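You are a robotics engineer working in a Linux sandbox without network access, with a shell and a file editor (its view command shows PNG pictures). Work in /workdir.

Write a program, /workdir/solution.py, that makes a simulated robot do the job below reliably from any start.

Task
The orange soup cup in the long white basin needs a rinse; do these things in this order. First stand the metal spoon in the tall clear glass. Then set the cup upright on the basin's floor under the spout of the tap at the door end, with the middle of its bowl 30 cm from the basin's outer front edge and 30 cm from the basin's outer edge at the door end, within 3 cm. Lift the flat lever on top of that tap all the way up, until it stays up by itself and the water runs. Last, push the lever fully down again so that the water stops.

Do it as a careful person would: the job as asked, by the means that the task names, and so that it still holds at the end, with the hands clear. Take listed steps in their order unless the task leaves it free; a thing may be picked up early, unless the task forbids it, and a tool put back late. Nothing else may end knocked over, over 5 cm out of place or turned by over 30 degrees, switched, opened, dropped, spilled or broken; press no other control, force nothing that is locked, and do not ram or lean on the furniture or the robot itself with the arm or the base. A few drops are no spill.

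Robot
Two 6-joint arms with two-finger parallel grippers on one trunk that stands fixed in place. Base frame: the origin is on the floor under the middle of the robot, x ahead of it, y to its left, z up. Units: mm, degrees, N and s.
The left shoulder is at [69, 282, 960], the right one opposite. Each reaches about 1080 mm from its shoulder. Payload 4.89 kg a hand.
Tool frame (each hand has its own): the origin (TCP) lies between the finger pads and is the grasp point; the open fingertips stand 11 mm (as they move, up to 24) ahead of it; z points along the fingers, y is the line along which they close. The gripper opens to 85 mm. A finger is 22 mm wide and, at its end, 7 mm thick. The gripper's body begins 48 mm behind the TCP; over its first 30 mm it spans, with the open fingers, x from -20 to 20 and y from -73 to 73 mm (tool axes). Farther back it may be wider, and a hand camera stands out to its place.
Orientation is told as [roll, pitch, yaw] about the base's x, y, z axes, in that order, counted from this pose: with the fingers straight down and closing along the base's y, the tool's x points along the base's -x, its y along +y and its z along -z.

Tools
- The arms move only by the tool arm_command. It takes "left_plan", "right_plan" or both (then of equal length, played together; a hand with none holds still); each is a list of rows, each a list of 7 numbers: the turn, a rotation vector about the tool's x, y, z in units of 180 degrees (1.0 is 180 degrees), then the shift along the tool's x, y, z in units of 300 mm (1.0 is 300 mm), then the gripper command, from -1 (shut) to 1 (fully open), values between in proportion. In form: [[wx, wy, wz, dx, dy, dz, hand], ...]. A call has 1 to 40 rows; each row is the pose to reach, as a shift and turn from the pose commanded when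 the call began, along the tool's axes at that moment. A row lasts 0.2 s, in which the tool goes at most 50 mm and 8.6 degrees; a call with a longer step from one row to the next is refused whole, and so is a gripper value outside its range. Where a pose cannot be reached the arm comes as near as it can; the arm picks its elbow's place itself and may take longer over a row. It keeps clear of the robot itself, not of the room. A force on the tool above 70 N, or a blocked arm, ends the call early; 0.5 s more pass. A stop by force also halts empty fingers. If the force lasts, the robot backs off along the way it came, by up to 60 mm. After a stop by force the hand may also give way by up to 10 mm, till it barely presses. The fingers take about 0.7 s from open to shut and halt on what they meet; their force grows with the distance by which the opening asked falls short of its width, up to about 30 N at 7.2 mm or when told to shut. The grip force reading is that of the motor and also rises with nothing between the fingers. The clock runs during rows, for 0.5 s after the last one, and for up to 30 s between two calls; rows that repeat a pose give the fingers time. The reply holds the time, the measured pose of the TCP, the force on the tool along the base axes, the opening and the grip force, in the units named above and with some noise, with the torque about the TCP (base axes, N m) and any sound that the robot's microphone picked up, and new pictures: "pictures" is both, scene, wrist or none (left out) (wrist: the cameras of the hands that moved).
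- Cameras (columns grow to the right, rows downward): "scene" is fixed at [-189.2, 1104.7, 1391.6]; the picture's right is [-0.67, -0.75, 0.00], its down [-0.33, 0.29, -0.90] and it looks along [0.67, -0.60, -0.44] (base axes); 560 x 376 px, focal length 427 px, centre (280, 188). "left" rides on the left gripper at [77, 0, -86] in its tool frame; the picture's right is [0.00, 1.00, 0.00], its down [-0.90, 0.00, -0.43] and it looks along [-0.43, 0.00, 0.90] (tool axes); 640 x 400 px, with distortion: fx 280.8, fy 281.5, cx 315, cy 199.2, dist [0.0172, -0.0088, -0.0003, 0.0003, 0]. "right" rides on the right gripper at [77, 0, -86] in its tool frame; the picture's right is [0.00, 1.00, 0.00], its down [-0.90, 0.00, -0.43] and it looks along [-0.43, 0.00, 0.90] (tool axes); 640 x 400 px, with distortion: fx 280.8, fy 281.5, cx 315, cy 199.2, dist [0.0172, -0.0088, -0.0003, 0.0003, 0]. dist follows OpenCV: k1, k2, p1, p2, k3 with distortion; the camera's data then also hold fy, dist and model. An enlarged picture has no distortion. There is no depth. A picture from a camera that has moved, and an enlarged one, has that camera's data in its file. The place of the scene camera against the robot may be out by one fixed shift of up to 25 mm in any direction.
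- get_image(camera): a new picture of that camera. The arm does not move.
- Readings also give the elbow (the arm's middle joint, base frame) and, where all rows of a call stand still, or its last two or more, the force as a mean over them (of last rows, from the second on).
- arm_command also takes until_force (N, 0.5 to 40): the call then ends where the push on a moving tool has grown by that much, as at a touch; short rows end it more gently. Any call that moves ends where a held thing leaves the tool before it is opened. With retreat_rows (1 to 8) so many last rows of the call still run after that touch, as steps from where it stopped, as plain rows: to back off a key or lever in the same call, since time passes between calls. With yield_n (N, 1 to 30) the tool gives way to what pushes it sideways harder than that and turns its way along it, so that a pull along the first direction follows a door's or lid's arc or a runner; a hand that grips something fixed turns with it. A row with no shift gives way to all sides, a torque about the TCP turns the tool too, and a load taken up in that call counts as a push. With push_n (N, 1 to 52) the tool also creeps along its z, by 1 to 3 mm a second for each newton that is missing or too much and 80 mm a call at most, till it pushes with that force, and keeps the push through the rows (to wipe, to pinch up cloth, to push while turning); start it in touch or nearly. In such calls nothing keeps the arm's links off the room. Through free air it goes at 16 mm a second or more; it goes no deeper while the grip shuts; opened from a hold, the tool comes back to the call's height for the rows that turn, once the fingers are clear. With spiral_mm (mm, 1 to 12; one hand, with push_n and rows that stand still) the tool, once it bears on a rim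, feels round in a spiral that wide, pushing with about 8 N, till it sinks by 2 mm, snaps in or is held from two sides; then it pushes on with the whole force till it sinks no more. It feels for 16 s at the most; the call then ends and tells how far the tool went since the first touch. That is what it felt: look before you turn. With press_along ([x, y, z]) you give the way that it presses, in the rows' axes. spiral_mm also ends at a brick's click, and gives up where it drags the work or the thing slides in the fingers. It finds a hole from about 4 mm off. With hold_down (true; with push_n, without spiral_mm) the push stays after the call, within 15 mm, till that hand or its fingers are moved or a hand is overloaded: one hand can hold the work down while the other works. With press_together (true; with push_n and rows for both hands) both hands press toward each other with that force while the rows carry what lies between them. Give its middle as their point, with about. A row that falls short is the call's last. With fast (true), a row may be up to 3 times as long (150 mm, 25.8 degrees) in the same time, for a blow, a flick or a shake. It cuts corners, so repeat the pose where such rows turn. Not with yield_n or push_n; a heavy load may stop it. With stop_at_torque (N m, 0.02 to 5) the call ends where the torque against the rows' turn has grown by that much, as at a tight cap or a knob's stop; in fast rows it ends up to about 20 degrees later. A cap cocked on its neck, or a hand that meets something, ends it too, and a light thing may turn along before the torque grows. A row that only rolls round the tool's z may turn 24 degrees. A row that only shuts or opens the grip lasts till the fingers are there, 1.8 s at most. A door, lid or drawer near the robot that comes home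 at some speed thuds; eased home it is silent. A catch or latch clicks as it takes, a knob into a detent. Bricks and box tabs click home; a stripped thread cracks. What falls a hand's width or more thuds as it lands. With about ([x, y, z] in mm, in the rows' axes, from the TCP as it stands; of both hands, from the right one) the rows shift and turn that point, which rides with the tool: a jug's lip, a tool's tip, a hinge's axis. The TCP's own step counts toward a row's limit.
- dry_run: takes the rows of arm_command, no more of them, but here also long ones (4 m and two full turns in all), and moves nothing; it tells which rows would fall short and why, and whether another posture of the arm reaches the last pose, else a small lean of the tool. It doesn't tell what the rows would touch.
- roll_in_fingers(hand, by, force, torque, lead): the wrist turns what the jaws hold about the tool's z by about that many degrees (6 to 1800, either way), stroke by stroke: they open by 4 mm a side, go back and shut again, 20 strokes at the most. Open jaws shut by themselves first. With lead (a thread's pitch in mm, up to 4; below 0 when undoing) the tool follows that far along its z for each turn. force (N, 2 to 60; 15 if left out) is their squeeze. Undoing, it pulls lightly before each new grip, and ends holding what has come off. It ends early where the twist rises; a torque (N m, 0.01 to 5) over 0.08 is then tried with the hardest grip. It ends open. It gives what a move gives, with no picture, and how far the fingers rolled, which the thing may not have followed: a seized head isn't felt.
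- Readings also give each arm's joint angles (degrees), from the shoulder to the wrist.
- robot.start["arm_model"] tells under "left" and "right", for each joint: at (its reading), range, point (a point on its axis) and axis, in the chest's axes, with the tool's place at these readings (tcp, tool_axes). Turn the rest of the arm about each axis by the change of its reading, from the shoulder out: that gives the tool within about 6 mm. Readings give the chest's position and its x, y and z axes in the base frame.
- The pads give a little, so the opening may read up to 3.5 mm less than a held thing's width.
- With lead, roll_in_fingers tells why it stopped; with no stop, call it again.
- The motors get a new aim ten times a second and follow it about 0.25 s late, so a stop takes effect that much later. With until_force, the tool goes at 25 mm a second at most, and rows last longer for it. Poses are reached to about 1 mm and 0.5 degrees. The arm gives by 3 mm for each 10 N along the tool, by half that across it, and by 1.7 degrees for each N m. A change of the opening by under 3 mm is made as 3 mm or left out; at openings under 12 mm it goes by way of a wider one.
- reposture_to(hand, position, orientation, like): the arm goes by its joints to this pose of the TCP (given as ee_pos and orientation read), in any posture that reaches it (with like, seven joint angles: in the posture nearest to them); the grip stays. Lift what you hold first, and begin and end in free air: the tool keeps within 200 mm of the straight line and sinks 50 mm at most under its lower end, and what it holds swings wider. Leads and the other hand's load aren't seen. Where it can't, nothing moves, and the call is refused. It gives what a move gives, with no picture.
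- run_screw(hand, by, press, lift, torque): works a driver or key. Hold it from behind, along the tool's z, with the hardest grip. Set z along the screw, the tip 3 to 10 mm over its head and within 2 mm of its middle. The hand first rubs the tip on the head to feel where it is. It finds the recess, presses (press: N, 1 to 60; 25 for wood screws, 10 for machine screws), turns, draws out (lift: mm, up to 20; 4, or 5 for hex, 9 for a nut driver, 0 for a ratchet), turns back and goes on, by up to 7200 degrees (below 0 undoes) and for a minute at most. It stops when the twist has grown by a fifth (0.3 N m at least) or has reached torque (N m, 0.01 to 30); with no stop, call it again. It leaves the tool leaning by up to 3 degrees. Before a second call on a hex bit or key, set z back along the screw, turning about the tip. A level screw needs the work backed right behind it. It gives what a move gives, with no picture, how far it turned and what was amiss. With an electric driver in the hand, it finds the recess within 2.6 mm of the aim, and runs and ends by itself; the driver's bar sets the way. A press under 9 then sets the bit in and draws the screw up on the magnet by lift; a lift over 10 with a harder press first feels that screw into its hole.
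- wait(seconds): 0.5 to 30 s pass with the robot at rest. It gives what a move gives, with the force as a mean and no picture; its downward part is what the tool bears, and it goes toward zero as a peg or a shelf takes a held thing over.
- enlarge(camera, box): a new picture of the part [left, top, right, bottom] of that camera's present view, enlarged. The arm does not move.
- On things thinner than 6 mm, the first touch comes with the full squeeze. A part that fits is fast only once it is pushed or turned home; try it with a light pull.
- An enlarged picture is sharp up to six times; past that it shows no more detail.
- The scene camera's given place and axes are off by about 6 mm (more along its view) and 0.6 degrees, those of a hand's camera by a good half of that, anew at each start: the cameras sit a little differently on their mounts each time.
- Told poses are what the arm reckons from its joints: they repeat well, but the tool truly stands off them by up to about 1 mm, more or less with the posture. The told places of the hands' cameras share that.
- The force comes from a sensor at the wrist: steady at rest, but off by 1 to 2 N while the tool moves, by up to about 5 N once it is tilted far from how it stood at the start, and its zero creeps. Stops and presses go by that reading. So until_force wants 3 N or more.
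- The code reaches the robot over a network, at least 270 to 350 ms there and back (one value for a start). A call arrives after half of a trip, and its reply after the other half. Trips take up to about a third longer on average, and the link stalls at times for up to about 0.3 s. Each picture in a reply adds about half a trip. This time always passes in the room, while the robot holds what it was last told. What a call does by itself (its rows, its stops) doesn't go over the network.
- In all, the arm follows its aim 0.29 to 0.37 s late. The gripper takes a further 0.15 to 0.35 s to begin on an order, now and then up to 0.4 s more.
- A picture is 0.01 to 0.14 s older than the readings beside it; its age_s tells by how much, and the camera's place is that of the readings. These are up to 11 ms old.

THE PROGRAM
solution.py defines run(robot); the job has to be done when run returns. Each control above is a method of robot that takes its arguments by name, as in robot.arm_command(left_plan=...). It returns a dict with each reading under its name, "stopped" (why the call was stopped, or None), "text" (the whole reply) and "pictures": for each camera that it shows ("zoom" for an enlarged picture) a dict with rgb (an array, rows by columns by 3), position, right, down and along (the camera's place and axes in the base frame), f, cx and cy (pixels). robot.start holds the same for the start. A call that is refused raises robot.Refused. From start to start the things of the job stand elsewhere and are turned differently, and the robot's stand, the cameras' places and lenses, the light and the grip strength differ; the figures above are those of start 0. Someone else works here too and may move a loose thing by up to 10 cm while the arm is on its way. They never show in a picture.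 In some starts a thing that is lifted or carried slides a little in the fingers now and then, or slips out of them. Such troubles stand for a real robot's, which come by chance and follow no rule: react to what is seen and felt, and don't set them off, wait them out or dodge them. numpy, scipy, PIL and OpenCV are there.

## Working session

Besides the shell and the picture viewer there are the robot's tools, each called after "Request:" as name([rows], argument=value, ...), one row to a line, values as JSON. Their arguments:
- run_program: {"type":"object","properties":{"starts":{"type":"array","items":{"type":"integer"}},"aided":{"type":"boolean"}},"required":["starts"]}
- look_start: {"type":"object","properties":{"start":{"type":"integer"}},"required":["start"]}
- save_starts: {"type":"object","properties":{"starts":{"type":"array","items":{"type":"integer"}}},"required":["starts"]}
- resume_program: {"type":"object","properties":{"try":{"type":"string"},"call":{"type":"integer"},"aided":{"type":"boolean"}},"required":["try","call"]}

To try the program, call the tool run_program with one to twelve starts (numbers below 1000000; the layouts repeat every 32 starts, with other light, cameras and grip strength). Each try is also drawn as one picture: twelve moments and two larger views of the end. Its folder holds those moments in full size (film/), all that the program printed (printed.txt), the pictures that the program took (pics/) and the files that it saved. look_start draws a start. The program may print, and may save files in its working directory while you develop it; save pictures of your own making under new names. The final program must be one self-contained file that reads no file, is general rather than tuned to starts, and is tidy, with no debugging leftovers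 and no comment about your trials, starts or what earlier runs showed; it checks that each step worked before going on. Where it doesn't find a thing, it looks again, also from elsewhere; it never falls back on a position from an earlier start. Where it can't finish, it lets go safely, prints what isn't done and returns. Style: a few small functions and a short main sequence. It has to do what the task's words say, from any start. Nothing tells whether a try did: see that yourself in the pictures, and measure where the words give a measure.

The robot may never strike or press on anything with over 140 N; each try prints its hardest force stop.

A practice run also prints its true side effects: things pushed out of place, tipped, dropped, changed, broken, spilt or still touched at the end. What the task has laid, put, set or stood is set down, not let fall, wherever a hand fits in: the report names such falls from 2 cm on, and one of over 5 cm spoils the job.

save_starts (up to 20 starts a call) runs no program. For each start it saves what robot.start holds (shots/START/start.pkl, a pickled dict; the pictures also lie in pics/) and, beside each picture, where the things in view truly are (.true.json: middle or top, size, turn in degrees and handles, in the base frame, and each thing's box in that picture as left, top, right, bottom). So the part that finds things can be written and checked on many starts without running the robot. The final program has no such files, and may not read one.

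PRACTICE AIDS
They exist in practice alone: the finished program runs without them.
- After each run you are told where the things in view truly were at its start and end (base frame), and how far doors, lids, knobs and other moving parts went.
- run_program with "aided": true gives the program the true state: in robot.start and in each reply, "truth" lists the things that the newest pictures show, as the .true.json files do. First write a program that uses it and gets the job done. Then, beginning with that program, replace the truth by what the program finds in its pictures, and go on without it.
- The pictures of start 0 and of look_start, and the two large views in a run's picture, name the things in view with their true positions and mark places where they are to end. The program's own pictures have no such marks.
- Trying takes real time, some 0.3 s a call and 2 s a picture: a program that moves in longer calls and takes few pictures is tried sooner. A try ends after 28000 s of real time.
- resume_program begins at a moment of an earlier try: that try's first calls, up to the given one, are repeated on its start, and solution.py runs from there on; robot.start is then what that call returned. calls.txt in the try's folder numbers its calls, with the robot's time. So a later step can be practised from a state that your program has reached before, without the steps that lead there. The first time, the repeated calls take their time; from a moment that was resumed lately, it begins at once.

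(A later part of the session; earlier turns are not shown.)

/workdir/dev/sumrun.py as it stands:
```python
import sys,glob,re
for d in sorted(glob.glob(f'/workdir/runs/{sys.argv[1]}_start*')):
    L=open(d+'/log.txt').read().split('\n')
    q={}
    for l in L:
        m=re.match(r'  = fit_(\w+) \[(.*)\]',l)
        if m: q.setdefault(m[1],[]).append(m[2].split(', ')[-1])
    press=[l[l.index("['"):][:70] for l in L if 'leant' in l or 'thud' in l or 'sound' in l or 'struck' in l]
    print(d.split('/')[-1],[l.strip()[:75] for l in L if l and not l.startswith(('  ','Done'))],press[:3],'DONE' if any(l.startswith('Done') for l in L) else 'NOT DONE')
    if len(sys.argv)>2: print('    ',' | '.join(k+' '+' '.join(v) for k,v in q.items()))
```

Request:
run_program(starts=[1000,1001,1002,1003,1004,1005,1006,1007,1008,1009,1010,1011])

```text
start 1000: the program ran to its end; ended at 211 s after 99 calls; force stops 0; side effects: none; picture: runs/020_start1000/film.png
truly, at the start (base frame, mm): spoon middle [488.0, 1.0, 755.0], turned 71.0 degrees; tall glass middle [635.0, 69.0, 873.0], turned 179.0 degrees; soup cup middle [489.0, 9.0, 736.0], turned -108.0 degrees; trough basin top [410.0, 450.0, 697.0], turned 180.0 degrees; right basin tap lever middle [622.0, 128.0, 976.0], turned to -0.0 degrees (shut 0.0, open 28.0); wet wipes pack middle [623.0, 365.0, 1263.0], turned -90.0 degrees; toothbrush cup middle [622.0, -88.0, 1287.0], turned -172.0 degrees; mild shampoo pump middle [638.0, 364.0, 1019.0], slid to -0.0 (shut 0.0, open 14.0); toothbrush middle [634.0, -87.0, 1331.0], turned 50.0 degrees; toothbrush middle [644.0, -76.0, 1330.0], turned 9.0 degrees; cream tin middle [622.0, 45.0, 1237.0], turned 180.0 degrees; cream tin lid middle [622.0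, 45.0, 1249.0], turned 180.0 degrees; right basin tap temperature knob middle [640.0, 135.0, 951.0], turned to -22.0 degrees (shut -50.0, open 50.0); hand soap pump middle [637.0, 497.0, 974.0], slid to -0.0 (shut 0.0, open 14.0); mild shampoo bottle middle [642.0, 362.0, 885.0], turned -88.0 degrees; door handle middle [524.0, -359.0, 1061.0], turned to -0.0 degrees (shut 0.0, open 35.0)
truly, at the end (base frame, mm): spoon middle [637.0, 65.0, 873.0], turned 100.0 degrees; tall glass middle [635.0, 69.0, 873.0], turned 179.0 degrees; soup cup middle [478.0, 115.0, 734.0], turned -102.0 degrees; trough basin top [410.0, 450.0, 697.0], turned 180.0 degrees; right basin tap lever middle [621.0, 130.0, 976.0], turned to -0.0 degrees (shut 0.0, open 28.0); right basin tap temperature knob middle [640.0, 135.0, 951.0], turned to -13.9 degrees (shut -50.0, open 50.0); cream tin middle [622.0, 45.0, 1237.0], turned 180.0 degrees; cream tin lid middle [622.0, 45.0, 1249.0], turned 180.0 degrees; door handle middle [524.0, -359.0, 1061.0], turned to -0.0 degrees (shut 0.0, open 35.0); mild shampoo pump middle [638.0, 364.0, 1019.0], slid to -0.0 (shut 0.0, open 14.0); toothbrush cup middle [622.0, -88.0, 1287.0], turned -172.0 degrees; toothbrush middle [634.0, -87.0, 1331.0], turned 50.0 degrees; toothbrush middle [644.0, -76.0, 1330.0], turned 9.0 degrees; mild shampoo bottle middle [642.0, 362.0, 885.0], turned -88.0 degrees; wet wipes pack middle [623.0, 365.0, 1263.0], turned -90.0 degrees; bathroom door middle [543.0, -619.0, 1007.0], turned to 85.6 degrees (shut 0.0, open 88.0)
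truly, parts that move: right basin tap lever turns from 0 (shut) to 28 (open) degrees: -0 at the start, -0 to 28 on the way, -0 at the end; mild shampoo pump slides from 0 (shut) to 14 (open) mm: -0 at the start, -0 to -0 on the way, -0 at the end; right basin tap temperature knob turns from -50 (shut) to 50 (open) degrees: -22 at the start, -22 to -13.9 on the way, -13.9 at the end; hand soap pump slides from 0 (shut) to 14 (open) mm: -0 at the start, -0 to -0 on the way, -0 at the end; door handle turns from 0 (shut) to 35 (open) degrees: -0 at the start, -0 to -0 on the way, -0 at the end; bathroom door turns from 0 (shut) to 88 (open) degrees: 85.6 at the start, 85.6 to 85.6 on the way, 85.6 at the end

start 1001: the program ran to its end; ended at 178 s after 87 calls; force stops 0; side effects: none; picture: runs/020_start1001/film.png
truly, at the start (base frame, mm): spoon middle [538.0, 1.0, 755.0], turned 71.0 degrees; tall glass middle [708.0, 31.0, 873.0], turned -92.0 degrees; soup cup middle [539.0, 9.0, 736.0], turned -108.0 degrees; trough basin top [460.0, 450.0, 697.0], turned -180.0 degrees; right basin tap lever middle [672.0, 128.0, 976.0], turned to -0.0 degrees (shut 0.0, open 28.0); wet wipes pack middle [673.0, 365.0, 1263.0], turned -90.0 degrees; toothbrush cup middle [672.0, -88.0, 1287.0], turned -172.0 degrees; cream tin middle [672.0, 45.0, 1237.0], turned 180.0 degrees; mild shampoo pump middle [688.0, 364.0, 1019.0], slid to -0.0 (shut 0.0, open 14.0); cream tin lid middle [672.0, 45.0, 1249.0], turned 180.0 degrees; door handle middle [574.0, -359.0, 1061.0], turned to -0.0 degrees (shut 0.0, open 35.0); right basin tap temperature knob middle [690.0, 135.0, 951.0], turned to -22.0 degrees (shut -50.0, open 50.0); hand soap pump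 middle [687.0, 497.0, 974.0], slid to -0.0 (shut 0.0, open 14.0); mild shampoo bottle middle [692.0, 362.0, 885.0], turned -88.0 degrees
truly, at the end (base frame, mm): spoon middle [713.0, 35.0, 873.0], turned 12.0 degrees; tall glass middle [708.0, 31.0, 873.0], turned -92.0 degrees; soup cup middle [527.0, 115.0, 734.0], turned -100.0 degrees; trough basin top [460.0, 450.0, 697.0], turned -180.0 degrees; right basin tap lever middle [672.0, 128.0, 976.0], turned to -0.0 degrees (shut 0.0, open 28.0); right basin tap temperature knob middle [690.0, 135.0, 951.0], turned to -22.2 degrees (shut -50.0, open 50.0); cream tin middle [672.0, 45.0, 1237.0], turned 180.0 degrees; cream tin lid middle [672.0, 45.0, 1249.0], turned 180.0 degrees; door handle middle [574.0, -359.0, 1061.0], turned to -0.0 degrees (shut 0.0, open 35.0); mild shampoo pump middle [688.0, 364.0, 1019.0], slid to -0.0 (shut 0.0, open 14.0); toothbrush cup middle [672.0, -88.0, 1287.0], turned -172.0 degrees; mild shampoo bottle middle [692.0, 362.0, 885.0], turned -88.0 degrees; wet wipes pack middle [673.0, 365.0, 1263.0], turned -90.0 degrees; hand soap pump middle [687.0, 497.0, 974.0], slid to -0.0 (shut 0.0, open 14.0); bathroom door middle [594.0, -619.0, 1007.0], turned to 85.6 degrees (shut 0.0, open 88.0)
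truly, parts that move: right basin tap lever turns from 0 (shut) to 28 (open) degrees: -0 at the start, -0 to 28 on the way, -0 at the end; mild shampoo pump slides from 0 (shut) to 14 (open) mm: -0 at the start, -0 to -0 on the way, -0 at the end; door handle turns from 0 (shut) to 35 (open) degrees: -0 at the start, -0 to -0 on the way, -0 at the end; right basin tap temperature knob turns from -50 (shut) to 50 (open) degrees: -22 at the start, -22.2 to -21.9 on the way, -22.2 at the end; hand soap pump slides from 0 (shut) to 14 (open) mm: -0 at the start, -0 to -0 on the way, -0 at the end; bathroom door turns from 0 (shut) to 88 (open) degrees: 85.6 at the start, 85.6 to 85.6 on the way, 85.6 at the end; vanity upper right drawer slides from 0 (shut) to 370 (open) mm: 0 at the start, 0 to 0 on the way, 0 at the end

start 1002: the program ran to its end; ended at 170 s after 81 calls; force stops 0; side effects: none; picture: runs/020_start1002/film.png
truly, at the start (base frame, mm): spoon middle [538.0, 1.0, 755.0], turned 71.0 degrees; tall glass middle [696.0, 27.0, 873.0], turned 175.0 degrees; soup cup middle [539.0, 9.0, 736.0], turned -108.0 degrees; trough basin top [460.0, 450.0, 697.0], turned 180.0 degrees; right basin tap lever middle [672.0, 128.0, 976.0], turned to -0.0 degrees (shut 0.0, open 28.0); wet wipes pack middle [673.0, 365.0, 1263.0], turned -90.0 degrees; toothbrush cup middle [672.0, -88.0, 1287.0], turned -172.0 degrees; cream tin lid middle [672.0, 45.0, 1249.0], turned 180.0 degrees; cream tin middle [672.0, 45.0, 1237.0], turned 180.0 degrees; door handle middle [574.0, -359.0, 1061.0], turned to -0.0 degrees (shut 0.0, open 35.0); mild shampoo pump middle [688.0, 364.0, 1019.0], slid to -0.0 (shut 0.0, open 14.0); right basin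 tap temperature knob middle [690.0, 135.0, 951.0], turned to -22.0 degrees (shut -50.0, open 50.0)
truly, at the end (base frame, mm): spoon middle [714.0, 30.0, 872.0], turned -170.0 degrees; tall glass middle [696.0, 27.0, 873.0], turned 175.0 degrees; soup cup middle [527.0, 118.0, 734.0], turned -100.0 degrees; trough basin top [460.0, 450.0, 697.0], turned 180.0 degrees; right basin tap lever middle [672.0, 128.0, 976.0], turned to -0.0 degrees (shut 0.0, open 28.0); right basin tap temperature knob middle [690.0, 135.0, 951.0], turned to -21.8 degrees (shut -50.0, open 50.0); cream tin middle [672.0, 45.0, 1237.0], turned 180.0 degrees; cream tin lid middle [672.0, 45.0, 1249.0], turned 180.0 degrees; door handle middle [574.0, -359.0, 1061.0], turned to -0.0 degrees (shut 0.0, open 35.0); mild shampoo pump middle [688.0, 364.0, 1019.0], slid to -0.0 (shut 0.0, open 14.0); toothbrush cup middle [672.0, -88.0, 1287.0], turned -172.0 degrees; mild shampoo bottle middle [692.0, 362.0, 885.0], turned -88.0 degrees; wet wipes pack middle [673.0, 365.0, 1263.0], turned -90.0 degrees; hand soap pump middle [687.0, 497.0, 974.0], slid to -0.0 (shut 0.0, open 14.0); bathroom door middle [593.0, -619.0, 1007.0], turned to 85.6 degrees (shut 0.0, open 88.0)
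truly, parts that move: right basin tap lever turns from 0 (shut) to 28 (open) degrees: -0 at the start, -0 to 28 on the way, -0 at the end; door handle turns from 0 (shut) to 35 (open) degrees: -0 at the start, -0 to -0 on the way, -0 at the end; mild shampoo pump slides from 0 (shut) to 14 (open) mm: -0 at the start, -0 to -0 on the way, -0 at the end; right basin tap temperature knob turns from -50 (shut) to 50 (open) degrees: -22 at the start, -22 to -21.4 on the way, -21.8 at the end; bathroom door turns from 0 (shut) to 88 (open) degrees: 85.6 at the start, 85.6 to 85.6 on the way, 85.6 at the end; vanity upper right drawer slides from 0 (shut) to 370 (open) mm: 0 at the start, 0 to 0 on the way, 0 at the end; hand soap pump slides from 0 (shut) to 14 (open) mm: -0 at the start, -0 to -0 on the way, -0 at the end

start 1003: the program ran to its end; ended at 175 s after 87 calls; force stops 0; side effects: none; picture: runs/020_start1003/film.png
truly, at the start (base frame, mm): spoon middle [488.0, 1.0, 755.0], turned 71.0 degrees; tall glass middle [636.0, 50.0, 873.0], turned 150.0 degrees; soup cup middle [489.0, 9.0, 736.0], turned -108.0 degrees; trough basin top [410.0, 450.0, 697.0], turned 180.0 degrees; right basin tap lever middle [622.0, 128.0, 976.0], turned to -0.0 degrees (shut 0.0, open 28.0); wet wipes pack middle [623.0, 365.0, 1263.0], turned -90.0 degrees; cream tin middle [622.0, 45.0, 1237.0], turned 180.0 degrees; cream tin lid middle [622.0, 45.0, 1249.0], turned 180.0 degrees; toothbrush cup middle [622.0, -88.0, 1287.0], turned -172.0 degrees; mild shampoo pump middle [638.0, 364.0, 1019.0], slid to -0.0 (shut 0.0, open 14.0); door handle middle [524.0, -359.0, 1061.0], turned to -0.0 degrees (shut 0.0, open 35.0); right basin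 tap temperature knob middle [640.0, 135.0, 951.0], turned to -22.0 degrees (shut -50.0, open 50.0); hand soap pump middle [637.0, 497.0, 974.0], slid to -0.0 (shut 0.0, open 14.0); mild shampoo bottle middle [642.0, 362.0, 885.0], turned -88.0 degrees
truly, at the end (base frame, mm): spoon middle [637.0, 52.0, 873.0], turned 36.0 degrees; tall glass middle [636.0, 50.0, 873.0], turned 150.0 degrees; soup cup middle [478.0, 118.0, 734.0], turned -102.0 degrees; trough basin top [410.0, 450.0, 697.0], turned 180.0 degrees; right basin tap lever middle [622.0, 127.0, 976.0], turned to -0.0 degrees (shut 0.0, open 28.0); right basin tap temperature knob middle [640.0, 135.0, 951.0], turned to -22.4 degrees (shut -50.0, open 50.0); cream tin middle [622.0, 45.0, 1237.0], turned 180.0 degrees; cream tin lid middle [622.0, 45.0, 1249.0], turned 180.0 degrees; door handle middle [524.0, -359.0, 1061.0], turned to -0.0 degrees (shut 0.0, open 35.0); mild shampoo pump middle [638.0, 364.0, 1019.0], slid to -0.0 (shut 0.0, open 14.0); toothbrush cup middle [622.0, -88.0, 1287.0], turned -172.0 degrees; mild shampoo bottle middle [642.0, 362.0, 885.0], turned -88.0 degrees; wet wipes pack middle [623.0, 365.0, 1263.0], turned -90.0 degrees; bathroom door middle [543.0, -619.0, 1007.0], turned to 85.6 degrees (shut 0.0, open 88.0); hand soap pump middle [637.0, 497.0, 974.0], slid to -0.0 (shut 0.0, open 14.0)
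truly, parts that move: right basin tap lever turns from 0 (shut) to 28 (open) degrees: -0 at the start, -0 to 28 on the way, -0 at the end; mild shampoo pump slides from 0 (shut) to 14 (open) mm: -0 at the start, -0 to -0 on the way, -0 at the end; door handle turns from 0 (shut) to 35 (open) degrees: -0 at the start, -0 to -0 on the way, -0 at the end; right basin tap temperature knob turns from -50 (shut) to 50 (open) degrees: -22 at the start, -22.4 to -22 on the way, -22.4 at the end; hand soap pump slides from 0 (shut) to 14 (open) mm: -0 at the start, -0 to -0 on the way, -0 at the end; bathroom door turns from 0 (shut) to 88 (open) degrees: 85.6 at the start, 85.6 to 85.6 on the way, 85.6 at the end

start 1004: the program ran to its end; ended at 168 s after 81 calls; force stops 0; side effects: none; picture: runs/020_start1004/film.png
truly, at the start (base frame, mm): spoon middle [538.0, 1.0, 755.0], turned 71.0 degrees; tall glass middle [674.0, -15.0, 873.0], turned -176.0 degrees; soup cup middle [539.0, 9.0, 736.0], turned -108.0 degrees; trough basin top [460.0, 450.0, 697.0], turned -180.0 degrees; right basin tap lever middle [672.0, 128.0, 976.0], turned to -0.0 degrees (shut 0.0, open 28.0); wet wipes pack middle [673.0, 365.0, 1263.0], turned -90.0 degrees; toothbrush cup middle [672.0, -88.0, 1287.0], turned -172.0 degrees; toothbrush middle [684.0, -86.0, 1331.0], turned 50.0 degrees; cream tin middle [672.0, 45.0, 1237.0], turned 180.0 degrees; door handle middle [574.0, -359.0, 1061.0], turned to -0.0 degrees (shut 0.0, open 35.0); mild shampoo pump middle [688.0, 364.0, 1019.0], slid to -0.0 (shut 0.0, open 14.0); right basin tap temperature knob middle [690.0, 135.0, 951.0], turned to -22.0 degrees (shut -50.0, open 50.0); hand soap pump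 middle [687.0, 497.0, 974.0], slid to -0.0 (shut 0.0, open 14.0); mild shampoo bottle middle [692.0, 362.0, 885.0], turned -88.0 degrees
truly, at the end (base frame, mm): spoon middle [679.0, -14.0, 873.0], turned -2.0 degrees; tall glass middle [674.0, -15.0, 873.0], turned -176.0 degrees; soup cup middle [525.0, 116.0, 734.0], turned -104.0 degrees; trough basin top [460.0, 450.0, 697.0], turned -180.0 degrees; right basin tap lever middle [672.0, 128.0, 976.0], turned to -0.0 degrees (shut 0.0, open 28.0); right basin tap temperature knob middle [690.0, 135.0, 951.0], turned to -22.4 degrees (shut -50.0, open 50.0); cream tin middle [672.0, 45.0, 1237.0], turned 180.0 degrees; cream tin lid middle [672.0, 45.0, 1249.0], turned 180.0 degrees; door handle middle [574.0, -359.0, 1061.0], turned to -0.0 degrees (shut 0.0, open 35.0); mild shampoo pump middle [688.0, 364.0, 1019.0], slid to -0.0 (shut 0.0, open 14.0); toothbrush cup middle [672.0, -88.0, 1287.0], turned -172.0 degrees; mild shampoo bottle middle [692.0, 362.0, 885.0], turned -88.0 degrees; toothbrush middle [684.0, -86.0, 1331.0], turned 50.0 degrees; wet wipes pack middle [673.0, 365.0, 1263.0], turned -90.0 degrees; hand soap pump middle [687.0, 497.0, 974.0], slid to -0.0 (shut 0.0, open 14.0); bathroom door middle [594.0, -619.0, 1007.0], turned to 85.6 degrees (shut 0.0, open 88.0)
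truly, parts that move: right basin tap lever turns from 0 (shut) to 28 (open) degrees: -0 at the start, -0 to 28 on the way, -0 at the end; door handle turns from 0 (shut) to 35 (open) degrees: -0 at the start, -0 to -0 on the way, -0 at the end; mild shampoo pump slides from 0 (shut) to 14 (open) mm: -0 at the start, -0 to -0 on the way, -0 at the end; right basin tap temperature knob turns from -50 (shut) to 50 (open) degrees: -22 at the start, -22.4 to -22 on the way, -22.4 at the end; hand soap pump slides from 0 (shut) to 14 (open) mm: -0 at the start, -0 to -0 on the way, -0 at the end; bathroom door turns from 0 (shut) to 88 (open) degrees: 85.6 at the start, 85.6 to 85.6 on the way, 85.6 at the end; vanity upper right drawer slides from 0 (shut) to 370 (open) mm: 0 at the start, 0 to 0 on the way, 0 at the end

start 1005: the program ran to its end; ended at 169 s after 81 calls; force stops 0; side effects: none; picture: runs/020_start1005/film.png
truly, at the start (base frame, mm): spoon middle [488.0, 1.0, 755.0], turned 71.0 degrees; tall glass middle [655.0, -30.0, 873.0], turned -142.0 degrees; soup cup middle [489.0, 9.0, 736.0], turned -108.0 degrees; trough basin top [410.0, 450.0, 697.0], turned -180.0 degrees; right basin tap lever middle [622.0, 128.0, 976.0], turned to -0.0 degrees (shut 0.0, open 28.0); wet wipes pack middle [623.0, 365.0, 1263.0], turned -90.0 degrees; toothbrush cup middle [622.0, -88.0, 1287.0], turned -172.0 degrees; mild shampoo pump middle [638.0, 364.0, 1019.0], slid to -0.0 (shut 0.0, open 14.0); door handle middle [524.0, -359.0, 1061.0], turned to -0.0 degrees (shut 0.0, open 35.0); right basin tap temperature knob middle [640.0, 135.0, 951.0], turned to -22.0 degrees (shut -50.0, open 50.0); hand soap pump middle [637.0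, 497.0, 974.0], slid to -0.0 (shut 0.0, open 14.0); mild shampoo bottle middle [642.0, 362.0, 885.0], turned -88.0 degrees
truly, at the end (base frame, mm): spoon middle [655.0, -27.0, 873.0], turned -2.0 degrees; tall glass middle [655.0, -30.0, 873.0], turned -142.0 degrees; soup cup middle [477.0, 121.0, 734.0], turned -101.0 degrees; trough basin top [410.0, 450.0, 697.0], turned -180.0 degrees; right basin tap lever middle [622.0, 128.0, 976.0], turned to -0.0 degrees (shut 0.0, open 28.0); right basin tap temperature knob middle [640.0, 135.0, 951.0], turned to -22.3 degrees (shut -50.0, open 50.0); cream tin middle [622.0, 45.0, 1237.0], turned 180.0 degrees; cream tin lid middle [622.0, 45.0, 1249.0], turned 180.0 degrees; door handle middle [524.0, -359.0, 1061.0], turned to -0.0 degrees (shut 0.0, open 35.0); mild shampoo pump middle [638.0, 364.0, 1019.0], slid to -0.0 (shut 0.0, open 14.0); toothbrush cup middle [622.0, -88.0, 1287.0], turned -172.0 degrees; mild shampoo bottle middle [642.0, 362.0, 885.0], turned -88.0 degrees; wet wipes pack middle [623.0, 365.0, 1263.0], turned -90.0 degrees; bathroom door middle [544.0, -619.0, 1007.0], turned to 85.6 degrees (shut 0.0, open 88.0); hand soap pump middle [637.0, 497.0, 974.0], slid to -0.0 (shut 0.0, open 14.0)
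truly, parts that move: right basin tap lever turns from 0 (shut) to 28 (open) degrees: -0 at the start, -0 to 28 on the way, -0 at the end; mild shampoo pump slides from 0 (shut) to 14 (open) mm: -0 at the start, -0 to -0 on the way, -0 at the end; door handle turns from 0 (shut) to 35 (open) degrees: -0 at the start, -0 to -0 on the way, -0 at the end; right basin tap temperature knob turns from -50 (shut) to 50 (open) degrees: -22 at the start, -22.3 to -22 on the way, -22.3 at the end; hand soap pump slides from 0 (shut) to 14 (open) mm: -0 at the start, -0 to -0 on the way, -0 at the end; bathroom door turns from 0 (shut) to 88 (open) degrees: 85.6 at the start, 85.6 to 85.6 on the way, 85.6 at the end

start 1006: the program ran to its end; ended at 206 s after 108 calls; force stops 0; side effects: none; picture: runs/020_start1006/film.png
truly, at the start (base frame, mm): spoon middle [538.0, 1.0, 755.0], turned 71.0 degrees; tall glass middle [685.0, -82.0, 873.0], turned -105.0 degrees; soup cup middle [539.0, 9.0, 736.0], turned -108.0 degrees; trough basin top [460.0, 450.0, 697.0], turned -180.0 degrees; right basin tap lever middle [672.0, 128.0, 976.0], turned to -0.0 degrees (shut 0.0, open 28.0); wet wipes pack middle [673.0, 365.0, 1263.0], turned -90.0 degrees; toothbrush cup middle [672.0, -88.0, 1287.0], turned -172.0 degrees; door handle middle [574.0, -359.0, 1061.0], turned to -0.0 degrees (shut 0.0, open 35.0); cream tin middle [672.0, 45.0, 1237.0], turned 180.0 degrees; cream tin lid middle [672.0, 45.0, 1249.0], turned 180.0 degrees; mild shampoo pump middle [688.0, 364.0, 1019.0], slid to -0.0 (shut 0.0, open 14.0); right basin tap temperature knob middle [690.0, 135.0, 951.0], turned to -22.0 degrees (shut -50.0, open 50.0); hand soap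 pump middle [687.0, 497.0, 974.0], slid to -0.0 (shut 0.0, open 14.0); mild shampoo bottle middle [692.0, 362.0, 885.0], turned -88.0 degrees
truly, at the end (base frame, mm): spoon middle [697.0, -83.0, 871.0], turned 178.0 degrees; tall glass middle [685.0, -82.0, 873.0], turned -105.0 degrees; soup cup middle [527.0, 119.0, 734.0], turned -100.0 degrees; trough basin top [460.0, 450.0, 697.0], turned -180.0 degrees; right basin tap lever middle [672.0, 128.0, 976.0], turned to -0.0 degrees (shut 0.0, open 28.0); right basin tap temperature knob middle [690.0, 135.0, 951.0], turned to -22.3 degrees (shut -50.0, open 50.0); cream tin middle [672.0, 45.0, 1237.0], turned 180.0 degrees; cream tin lid middle [672.0, 45.0, 1249.0], turned 180.0 degrees; door handle middle [574.0, -359.0, 1061.0], turned to -0.0 degrees (shut 0.0, open 35.0); mild shampoo pump middle [688.0, 364.0, 1019.0], slid to -0.0 (shut 0.0, open 14.0); toothbrush cup middle [672.0, -88.0, 1287.0], turned -172.0 degrees; mild shampoo bottle middle [692.0, 362.0, 885.0], turned -88.0 degrees; toothbrush middle [694.0, -75.0, 1330.0], turned 9.0 degrees; toothbrush middle [684.0, -86.0, 1331.0], turned 50.0 degrees; wet wipes pack middle [673.0, 365.0, 1263.0], turned -90.0 degrees; hand soap pump middle [687.0, 497.0, 974.0], slid to -0.0 (shut 0.0, open 14.0)
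truly, parts that move: right basin tap lever turns from 0 (shut) to 28 (open) degrees: -0 at the start, -0 to 28 on the way, -0 at the end; door handle turns from 0 (shut) to 35 (open) degrees: -0 at the start, -0 to -0 on the way, -0 at the end; mild shampoo pump slides from 0 (shut) to 14 (open) mm: -0 at the start, -0 to -0 on the way, -0 at the end; right basin tap temperature knob turns from -50 (shut) to 50 (open) degrees: -22 at the start, -22.4 to -22 on the way, -22.3 at the end; hand soap pump slides from 0 (shut) to 14 (open) mm: -0 at the start, -0 to -0 on the way, -0 at the end; bathroom door turns from 0 (shut) to 88 (open) degrees: 85.6 at the start, 85.6 to 85.6 on the way, 85.6 at the end; vanity upper right drawer slides from 0 (shut) to 370 (open) mm: 0 at the start, 0 to 0 on the way, 0 at the end

start 1007: the program ran to its end; ended at 164 s after 81 calls; force stops 0; side effects: none; picture: runs/020_start1007/film.png
truly, at the start (base frame, mm): spoon middle [488.0, -49.0, 755.0], turned 71.0 degrees; tall glass middle [650.0, -123.0, 873.0], turned 60.0 degrees; soup cup middle [489.0, -41.0, 736.0], turned -108.0 degrees; trough basin top [410.0, 400.0, 697.0], turned 180.0 degrees; right basin tap lever middle [622.0, 78.0, 976.0], turned to -0.0 degrees (shut 0.0, open 28.0); wet wipes pack middle [623.0, 315.0, 1263.0], turned -90.0 degrees; toothbrush cup middle [622.0, -138.0, 1287.0], turned -172.0 degrees; mild shampoo pump middle [638.0, 314.0, 1019.0], slid to -0.0 (shut 0.0, open 14.0); cream tin lid middle [622.0, -5.0, 1249.0], turned 180.0 degrees; cream tin middle [622.0, -5.0, 1237.0], turned 180.0 degrees; hand soap pump middle [637.0, 447.0, 974.0], slid to -0.0 (shut 0.0, open 14.0); right basin tap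 temperature knob middle [640.0, 85.0, 951.0], turned to -22.0 degrees (shut -50.0, open 50.0); door handle middle [523.0, -409.0, 1061.0], turned to -0.0 degrees (shut 0.0, open 35.0); mild shampoo bottle middle [642.0, 312.0, 885.0], turned -88.0 degrees
truly, at the end (base frame, mm): spoon middle [666.0, -121.0, 872.0], turned -179.0 degrees; tall glass middle [650.0, -123.0, 873.0], turned 60.0 degrees; soup cup middle [477.0, 67.0, 734.0], turned -102.0 degrees; trough basin top [410.0, 400.0, 697.0], turned 180.0 degrees; right basin tap lever middle [622.0, 77.0, 976.0], turned to -0.0 degrees (shut 0.0, open 28.0); right basin tap temperature knob middle [640.0, 85.0, 951.0], turned to -22.5 degrees (shut -50.0, open 50.0); cream tin middle [622.0, -5.0, 1237.0], turned 180.0 degrees; cream tin lid middle [622.0, -5.0, 1249.0], turned 180.0 degrees; door handle middle [523.0, -409.0, 1061.0], turned to -0.0 degrees (shut 0.0, open 35.0); toothbrush cup middle [622.0, -138.0, 1287.0], turned -172.0 degrees; mild shampoo pump middle [638.0, 314.0, 1019.0], slid to -0.0 (shut 0.0, open 14.0); mild shampoo bottle middle [642.0, 312.0, 885.0], turned -88.0 degrees; wet wipes pack middle [623.0, 315.0, 1263.0], turned -90.0 degrees; hand soap pump middle [637.0, 447.0, 974.0], slid to -0.0 (shut 0.0, open 14.0)
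truly, parts that move: right basin tap lever turns from 0 (shut) to 28 (open) degrees: -0 at the start, -0 to 28 on the way, -0 at the end; mild shampoo pump slides from 0 (shut) to 14 (open) mm: -0 at the start, -0 to -0 on the way, -0 at the end; hand soap pump slides from 0 (shut) to 14 (open) mm: -0 at the start, -0 to -0 on the way, -0 at the end; right basin tap temperature knob turns from -50 (shut) to 50 (open) degrees: -22 at the start, -22.8 to -22 on the way, -22.5 at the end; door handle turns from 0 (shut) to 35 (open) degrees: -0 at the start, -0 to -0 on the way, -0 at the end; vanity upper right drawer slides from 0 (shut) to 370 (open) mm: 0 at the start, 0 to 0 on the way, 0 at the end

start 1008: the program ran to its end; ended at 163 s after 81 calls; force stops 0; side effects: none; picture: runs/020_start1008/film.png
truly, at the start (base frame, mm): spoon middle [488.0, 1.0, 755.0], turned 71.0 degrees; tall glass middle [651.0, -66.0, 873.0], turned -1.0 degrees; soup cup middle [489.0, 9.0, 736.0], turned -108.0 degrees; trough basin top [410.0, 450.0, 697.0], turned 180.0 degrees; right basin tap lever middle [622.0, 128.0, 976.0], turned to -0.0 degrees (shut 0.0, open 28.0); wet wipes pack middle [623.0, 365.0, 1263.0], turned -90.0 degrees; cream tin middle [622.0, 45.0, 1237.0], turned 180.0 degrees; cream tin lid middle [622.0, 45.0, 1249.0], turned 180.0 degrees; toothbrush cup middle [622.0, -88.0, 1287.0], turned -172.0 degrees; mild shampoo pump middle [638.0, 364.0, 1019.0], slid to -0.0 (shut 0.0, open 14.0); right basin tap temperature knob middle [640.0, 135.0, 951.0], turned to -22.0 degrees (shut -50.0, open 50.0); door handle middle [524.0, -359.0, 1061.0], turned to -0.0 degrees (shut 0.0, open 35.0); hand soap pump middle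 [637.0, 497.0, 974.0], slid to -0.0 (shut 0.0, open 14.0); mild shampoo bottle middle [642.0, 362.0, 885.0], turned -88.0 degrees
truly, at the end (base frame, mm): spoon middle [655.0, -61.0, 873.0], turned 1.0 degrees; tall glass middle [651.0, -66.0, 873.0], turned -1.0 degrees; soup cup middle [482.0, 118.0, 735.0], turned -101.0 degrees; trough basin top [410.0, 450.0, 697.0], turned 180.0 degrees; right basin tap lever middle [622.0, 128.0, 976.0], turned to -0.0 degrees (shut 0.0, open 28.0); right basin tap temperature knob middle [640.0, 135.0, 951.0], turned to -21.4 degrees (shut -50.0, open 50.0); cream tin middle [622.0, 45.0, 1237.0], turned 180.0 degrees; cream tin lid middle [622.0, 45.0, 1249.0], turned 180.0 degrees; door handle middle [524.0, -359.0, 1061.0], turned to -0.0 degrees (shut 0.0, open 35.0); mild shampoo pump middle [638.0, 364.0, 1019.0], slid to -0.0 (shut 0.0, open 14.0); toothbrush cup middle [622.0, -88.0, 1287.0], turned -172.0 degrees; mild shampoo bottle middle [642.0, 362.0, 885.0], turned -88.0 degrees; wet wipes pack middle [623.0, 365.0, 1263.0], turned -90.0 degrees; bathroom door middle [543.0, -619.0, 1007.0], turned to 85.6 degrees (shut 0.0, open 88.0); hand soap pump middle [637.0, 497.0, 974.0], slid to -0.0 (shut 0.0, open 14.0)
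truly, parts that move: right basin tap lever turns from 0 (shut) to 28 (open) degrees: -0 at the start, -0 to 28 on the way, -0 at the end; mild shampoo pump slides from 0 (shut) to 14 (open) mm: -0 at the start, -0 to -0 on the way, -0 at the end; right basin tap temperature knob turns from -50 (shut) to 50 (open) degrees: -22 at the start, -22 to -21.3 on the way, -21.4 at the end; door handle turns from 0 (shut) to 35 (open) degrees: -0 at the start, -0 to -0 on the way, -0 at the end; hand soap pump slides from 0 (shut) to 14 (open) mm: -0 at the start, -0 to -0 on the way, -0 at the end; bathroom door turns from 0 (shut) to 88 (open) degrees: 85.6 at the start, 85.6 to 85.6 on the way, 85.6 at the end; vanity upper right drawer slides from 0 (shut) to 370 (open) mm: 0 at the start, 0 to 0 on the way, 0 at the end

start 1009: the program ran to its end; ended at 174 s after 81 calls; force stops 0; side effects: none; picture: runs/020_start1009/film.png
truly, at the start (base frame, mm): spoon middle [538.0, -49.0, 755.0], turned 71.0 degrees; tall glass middle [678.0, -185.0, 873.0], turned -87.0 degrees; soup cup middle [539.0, -41.0, 736.0], turned -108.0 degrees; trough basin top [460.0, 400.0, 697.0], turned 180.0 degrees; right basin tap lever middle [672.0, 78.0, 976.0], turned to -0.0 degrees (shut 0.0, open 28.0); door handle middle [573.0, -409.0, 1061.0], turned to -0.0 degrees (shut 0.0, open 35.0); toothbrush cup middle [672.0, -138.0, 1287.0], turned -172.0 degrees; cream tin middle [672.0, -5.0, 1237.0], turned 180.0 degrees; cream tin lid middle [672.0, -5.0, 1249.0], turned 180.0 degrees; wet wipes pack middle [673.0, 315.0, 1263.0], turned -90.0 degrees; mild shampoo pump middle [688.0, 314.0, 1019.0], slid to -0.0 (shut 0.0, open 14.0); right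 basin tap temperature knob middle [690.0, 85.0, 951.0], turned to -22.0 degrees (shut -50.0, open 50.0)
truly, at the end (base frame, mm): spoon middle [681.0, -182.0, 873.0], turned -5.0 degrees; tall glass middle [678.0, -185.0, 873.0], turned -87.0 degrees; soup cup middle [526.0, 66.0, 734.0], turned -100.0 degrees; trough basin top [460.0, 400.0, 697.0], turned 180.0 degrees; right basin tap lever middle [672.0, 78.0, 976.0], turned to -0.0 degrees (shut 0.0, open 28.0); right basin tap temperature knob middle [690.0, 85.0, 951.0], turned to -22.0 degrees (shut -50.0, open 50.0); cream tin middle [672.0, -5.0, 1237.0], turned 180.0 degrees; cream tin lid middle [672.0, -5.0, 1249.0], turned 180.0 degrees; door handle middle [573.0, -409.0, 1061.0], turned to -0.0 degrees (shut 0.0, open 35.0); mild shampoo pump middle [688.0, 314.0, 1019.0], slid to -0.0 (shut 0.0, open 14.0); toothbrush cup middle [672.0, -138.0, 1287.0], turned -172.0 degrees; mild shampoo bottle middle [692.0, 312.0, 885.0], turned -88.0 degrees; wet wipes pack middle [673.0, 315.0, 1263.0], turned -90.0 degrees; hand soap pump middle [687.0, 447.0, 974.0], slid to -0.0 (shut 0.0, open 14.0)
truly, parts that move: right basin tap lever turns from 0 (shut) to 28 (open) degrees: -0 at the start, -0 to 28 on the way, -0 at the end; door handle turns from 0 (shut) to 35 (open) degrees: -0 at the start, -0 to -0 on the way, -0 at the end; mild shampoo pump slides from 0 (shut) to 14 (open) mm: -0 at the start, -0 to -0 on the way, -0 at the end; right basin tap temperature knob turns from -50 (shut) to 50 (open) degrees: -22 at the start, -22 to -21.6 on the way, -22 at the end; hand soap pump slides from 0 (shut) to 14 (open) mm: -0 at the start, -0 to -0 on the way, -0 at the end

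start 1010: the program ran to its end; ended at 206 s after 108 calls; force stops 0; side effects: none; picture: runs/020_start1010/film.png
truly, at the start (base frame, mm): spoon middle [538.0, 51.0, 755.0], turned 71.0 degrees; tall glass middle [697.0, -31.0, 873.0], turned -83.0 degrees; soup cup middle [539.0, 59.0, 736.0], turned -108.0 degrees; trough basin top [460.0, 500.0, 697.0], turned 180.0 degrees; right basin tap lever middle [672.0, 178.0, 976.0], turned to -0.0 degrees (shut 0.0, open 28.0); toothbrush cup middle [672.0, -38.0, 1287.0], turned -172.0 degrees; cream tin lid middle [672.0, 95.0, 1249.0], turned 180.0 degrees; cream tin middle [672.0, 95.0, 1237.0], turned 180.0 degrees; wet wipes pack middle [673.0, 415.0, 1263.0], turned -90.0 degrees; door handle middle [574.0, -309.0, 1061.0], turned to -0.0 degrees (shut 0.0, open 35.0); mild shampoo pump middle [688.0, 414.0, 1019.0], slid to -0.0 (shut 0.0, open 14.0); right basin tap temperature knob middle [690.0, 185.0, 951.0], turned to -22.0 degrees (shut -50.0, open 50.0)
truly, at the end (base frame, mm): spoon middle [701.0, -29.0, 873.0], turned 3.0 degrees; tall glass middle [697.0, -31.0, 873.0], turned -83.0 degrees; soup cup middle [527.0, 166.0, 734.0], turned -101.0 degrees; trough basin top [460.0, 500.0, 697.0], turned 180.0 degrees; right basin tap lever middle [672.0, 177.0, 976.0], turned to -0.0 degrees (shut 0.0, open 28.0); right basin tap temperature knob middle [690.0, 185.0, 951.0], turned to -22.3 degrees (shut -50.0, open 50.0); cream tin middle [672.0, 95.0, 1237.0], turned 180.0 degrees; cream tin lid middle [672.0, 95.0, 1249.0], turned 180.0 degrees; door handle middle [574.0, -309.0, 1061.0], turned to -0.0 degrees (shut 0.0, open 35.0); mild shampoo pump middle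 [688.0, 414.0, 1019.0], slid to -0.0 (shut 0.0, open 14.0); toothbrush cup middle [672.0, -38.0, 1287.0], turned -172.0 degrees; mild shampoo bottle middle [692.0, 412.0, 885.0], turned -88.0 degrees; wet wipes pack middle [673.0, 415.0, 1263.0], turned -90.0 degrees; bathroom door middle [593.0, -569.0, 1007.0], turned to 85.6 degrees (shut 0.0, open 88.0); hand soap pump middle [687.0, 547.0, 974.0], slid to -0.0 (shut 0.0, open 14.0)
truly, parts that move: right basin tap lever turns from 0 (shut) to 28 (open) degrees: -0 at the start, -0 to 28 on the way, -0 at the end; door handle turns from 0 (shut) to 35 (open) degrees: -0 at the start, -0 to -0 on the way, -0 at the end; mild shampoo pump slides from 0 (shut) to 14 (open) mm: -0 at the start, -0 to -0 on the way, -0 at the end; right basin tap temperature knob turns from -50 (shut) to 50 (open) degrees: -22 at the start, -22.3 to -22 on the way, -22.3 at the end; bathroom door turns from 0 (shut) to 88 (open) degrees: 85.6 at the start, 85.6 to 85.6 on the way, 85.6 at the end; vanity upper right drawer slides from 0 (shut) to 370 (open) mm: 0 at the start, 0 to 0 on the way, 0 at the end; hand soap pump slides from 0 (shut) to 14 (open) mm: -0 at the start, -0 to -0 on the way, -0 at the end

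start 1011: the program ran to its end; ended at 163 s after 81 calls; force stops 0; side effects: none; picture: runs/020_start1011/film.png
truly, at the start (base frame, mm): spoon middle [538.0, 1.0, 755.0], turned 71.0 degrees; tall glass middle [688.0, -97.0, 873.0], turned -103.0 degrees; soup cup middle [539.0, 9.0, 736.0], turned -108.0 degrees; trough basin top [460.0, 450.0, 697.0], turned -180.0 degrees; right basin tap lever middle [672.0, 128.0, 976.0], turned to -0.0 degrees (shut 0.0, open 28.0); toothbrush cup middle [672.0, -88.0, 1287.0], turned -172.0 degrees; cream tin lid middle [672.0, 45.0, 1249.0], turned 180.0 degrees; cream tin middle [672.0, 45.0, 1237.0], turned 180.0 degrees; door handle middle [574.0, -359.0, 1061.0], turned to -0.0 degrees (shut 0.0, open 35.0); wet wipes pack middle [673.0, 365.0, 1263.0], turned -90.0 degrees; mild shampoo pump middle [688.0, 364.0, 1019.0], slid to -0.0 (shut 0.0, open 14.0); right basin tap temperature knob middle [690.0, 135.0, 951.0], turned to -22.0 degrees (shut -50.0, open 50.0)
truly, at the end (base frame, mm): spoon middle [693.0, -92.0, 873.0], turned 2.0 degrees; tall glass middle [688.0, -97.0, 873.0], turned -103.0 degrees; soup cup middle [528.0, 115.0, 734.0], turned -102.0 degrees; trough basin top [460.0, 450.0, 697.0], turned -180.0 degrees; right basin tap lever middle [672.0, 128.0, 976.0], turned to -0.0 degrees (shut 0.0, open 28.0); right basin tap temperature knob middle [690.0, 135.0, 951.0], turned to -22.1 degrees (shut -50.0, open 50.0); cream tin middle [672.0, 45.0, 1237.0], turned 180.0 degrees; cream tin lid middle [672.0, 45.0, 1249.0], turned 180.0 degrees; door handle middle [574.0, -359.0, 1061.0], turned to -0.0 degrees (shut 0.0, open 35.0); mild shampoo pump middle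 [688.0, 364.0, 1019.0], slid to -0.0 (shut 0.0, open 14.0); toothbrush cup middle [672.0, -88.0, 1287.0], turned -172.0 degrees; mild shampoo bottle middle [692.0, 362.0, 885.0], turned -88.0 degrees; wet wipes pack middle [673.0, 365.0, 1263.0], turned -90.0 degrees; hand soap pump middle [687.0, 497.0, 974.0], slid to -0.0 (shut 0.0, open 14.0); bathroom door middle [594.0, -619.0, 1007.0], turned to 85.6 degrees (shut 0.0, open 88.0)
truly, parts that move: right basin tap lever turns from 0 (shut) to 28 (open) degrees: -0 at the start, -0 to 28 on the way, -0 at the end; door handle turns from 0 (shut) to 35 (open) degrees: -0 at the start, -0 to -0 on the way, -0 at the end; mild shampoo pump slides from 0 (shut) to 14 (open) mm: -0 at the start, -0 to -0 on the way, -0 at the end; right basin tap temperature knob turns from -50 (shut) to 50 (open) degrees: -22 at the start, -22.1 to -22 on the way, -22.1 at the end; bathroom door turns from 0 (shut) to 88 (open) degrees: 85.6 at the start, 85.6 to 85.6 on the way, 85.6 at the end; hand soap pump slides from 0 (shut) to 14 (open) mm: -0 at the start, -0 to -0 on the way, -0 at the end
```

```bash
cd /workdir; python dev/sumrun.py 020 v | head -300; wc -l dev/*.py solution.py
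```

```text
020_start1000 ['stand_spoon: the glass is not where it was'] [] DONE
     basin 0.49 0.41 | mount 0.49 | glass 0.19 0.0 0.13 0.2 0.11 0.12 0.17 0.19 0.11 0.15 | cup 0.42 0.42 0.44 0.4 | spoon 0.35 0.51 | held_spoon 0.66 0.65 | standing_spoon 0.46 | lever 0.67 0.7 | stream 0.51 -0.02
020_start1001 ['place_cup: the cup is not where it was'] [] DONE
     basin 0.48 0.51 | mount 0.51 | glass 0.46 0.46 0.46 0.42 0.42 0.44 0.44 | cup 0.44 0.44 0.28 0.4 0.37 0.44 | spoon 0.33 0.49 | held_spoon 0.52 | standing_spoon 0.32 | lever 0.61 | stream 0.56 -0.02
020_start1002 [] [] DONE
     basin 0.54 0.5 | mount 0.58 | glass 0.47 0.46 0.46 0.49 0.49 0.49 0.49 | cup 0.46 0.46 0.49 0.47 | spoon 0.39 0.57 | held_spoon 0.58 | standing_spoon 0.36 | lever 0.75 | stream 0.6 0.0
020_start1003 ['place_cup: the cup is not where it was'] [] DONE
     basin 0.58 0.47 | mount 0.53 | glass 0.36 0.52 0.52 0.24 0.28 0.21 0.23 | cup 0.43 0.43 0.23 0.47 0.39 0.41 | spoon 0.41 0.59 | held_spoon 0.71 | standing_spoon 0.46 | lever 0.7 | stream 0.62 -0.03
020_start1004 [] [] DONE
     basin 0.49 0.46 | mount 0.52 | glass 0.48 0.38 0.38 0.34 0.36 0.43 0.33 | cup 0.42 0.42 0.42 0.43 | spoon 0.34 0.58 | held_spoon 0.59 | standing_spoon 0.51 | lever 0.72 | stream 0.55 0.05
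020_start1005 [] [] DONE
     basin 0.54 0.46 | mount 0.54 | glass 0.52 0.57 0.57 0.45 0.45 0.38 0.38 | cup 0.42 0.42 0.48 0.43 | spoon 0.43 0.62 | held_spoon 0.89 | standing_spoon 0.49 | lever 0.79 | stream 0.49 0.09
020_start1006 ['stand_spoon: stopped in row 5 (left hand): the held thing left the tool; th'] [] DONE
     basin 0.55 0.48 | mount 0.56 | glass 0.56 0.56 0.28 0.28 0.46 0.46 0.49 0.49 | cup 0.45 0.45 0.45 0.49 0.44 | spoon 0.42 0.59 0.43 0.59 | held_spoon 0.71 | standing_spoon 0.46 | lever 0.74 | stream 0.61 0.04
020_start1007 [] [] DONE
     basin 0.5 0.46 | mount 0.52 | glass 0.56 0.28 0.28 0.43 0.43 0.51 0.51 | cup 0.44 0.43 0.43 0.44 | spoon 0.4 0.54 | held_spoon 0.73 | standing_spoon 0.4 | lever 0.65 | stream 0.42 -0.0
020_start1008 [] [] DONE
     basin 0.52 0.42 | mount 0.52 | glass 0.54 0.5 0.5 0.51 0.51 0.48 0.48 | cup 0.42 0.41 0.46 0.43 | spoon 0.38 0.55 | held_spoon 0.73 | standing_spoon 0.39 | lever 0.69 | stream 0.54 0.03
020_start1009 [] [] DONE
     basin 0.53 0.48 | mount 0.55 | glass 0.56 0.55 0.54 0.49 0.49 0.46 0.46 | cup 0.42 0.42 0.41 0.45 | spoon 0.42 0.64 | held_spoon 0.7 | standing_spoon 0.5 | lever 0.79 | stream 0.56 -0.01
020_start1010 ['stand_spoon: stopped in row 5 (left hand): the held thing left the tool; th'] [] DONE
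     basin 0.5 0.5 | mount 0.49 | glass 0.54 0.54 0.28 0.28 0.47 0.47 0.48 0.48 | cup 0.42 0.42 0.42 0.45 0.41 | spoon 0.37 0.56 0.36 0.56 | held_spoon 0.73 | standing_spoon 0.44 | lever 0.76 | stream 0.54 0.01
020_start1011 [] [] DONE
     basin 0.54 0.47 | mount 0.54 | glass 0.57 0.49 0.43 0.48 0.49 0.56 0.56 | cup 0.42 0.42 0.52 0.46 | spoon 0.42 0.6 | held_spoon 0.67 | standing_spoon 0.68 | lever 0.73 | stream 0.64 0.01
    17 dev/data.py
    22 dev/e1.py
    91 dev/e2.py
    96 dev/e3.py
   107 dev/e4.py
    91 dev/fake.py
    17 dev/kin.py
    37 dev/lib0.py
   235 dev/motion.py
   171 dev/motion_old.py
    41 dev/rec.py
     6 dev/sheet.py
   358 dev/steps.py
     6 dev/sub.py
    10 dev/sumrun.py
    22 dev/t1.py
    23 dev/t2.py
    61 dev/u.py
   263 dev/vision.py
   226 dev/vision_old.py
   897 solution.py
  2797 total
```

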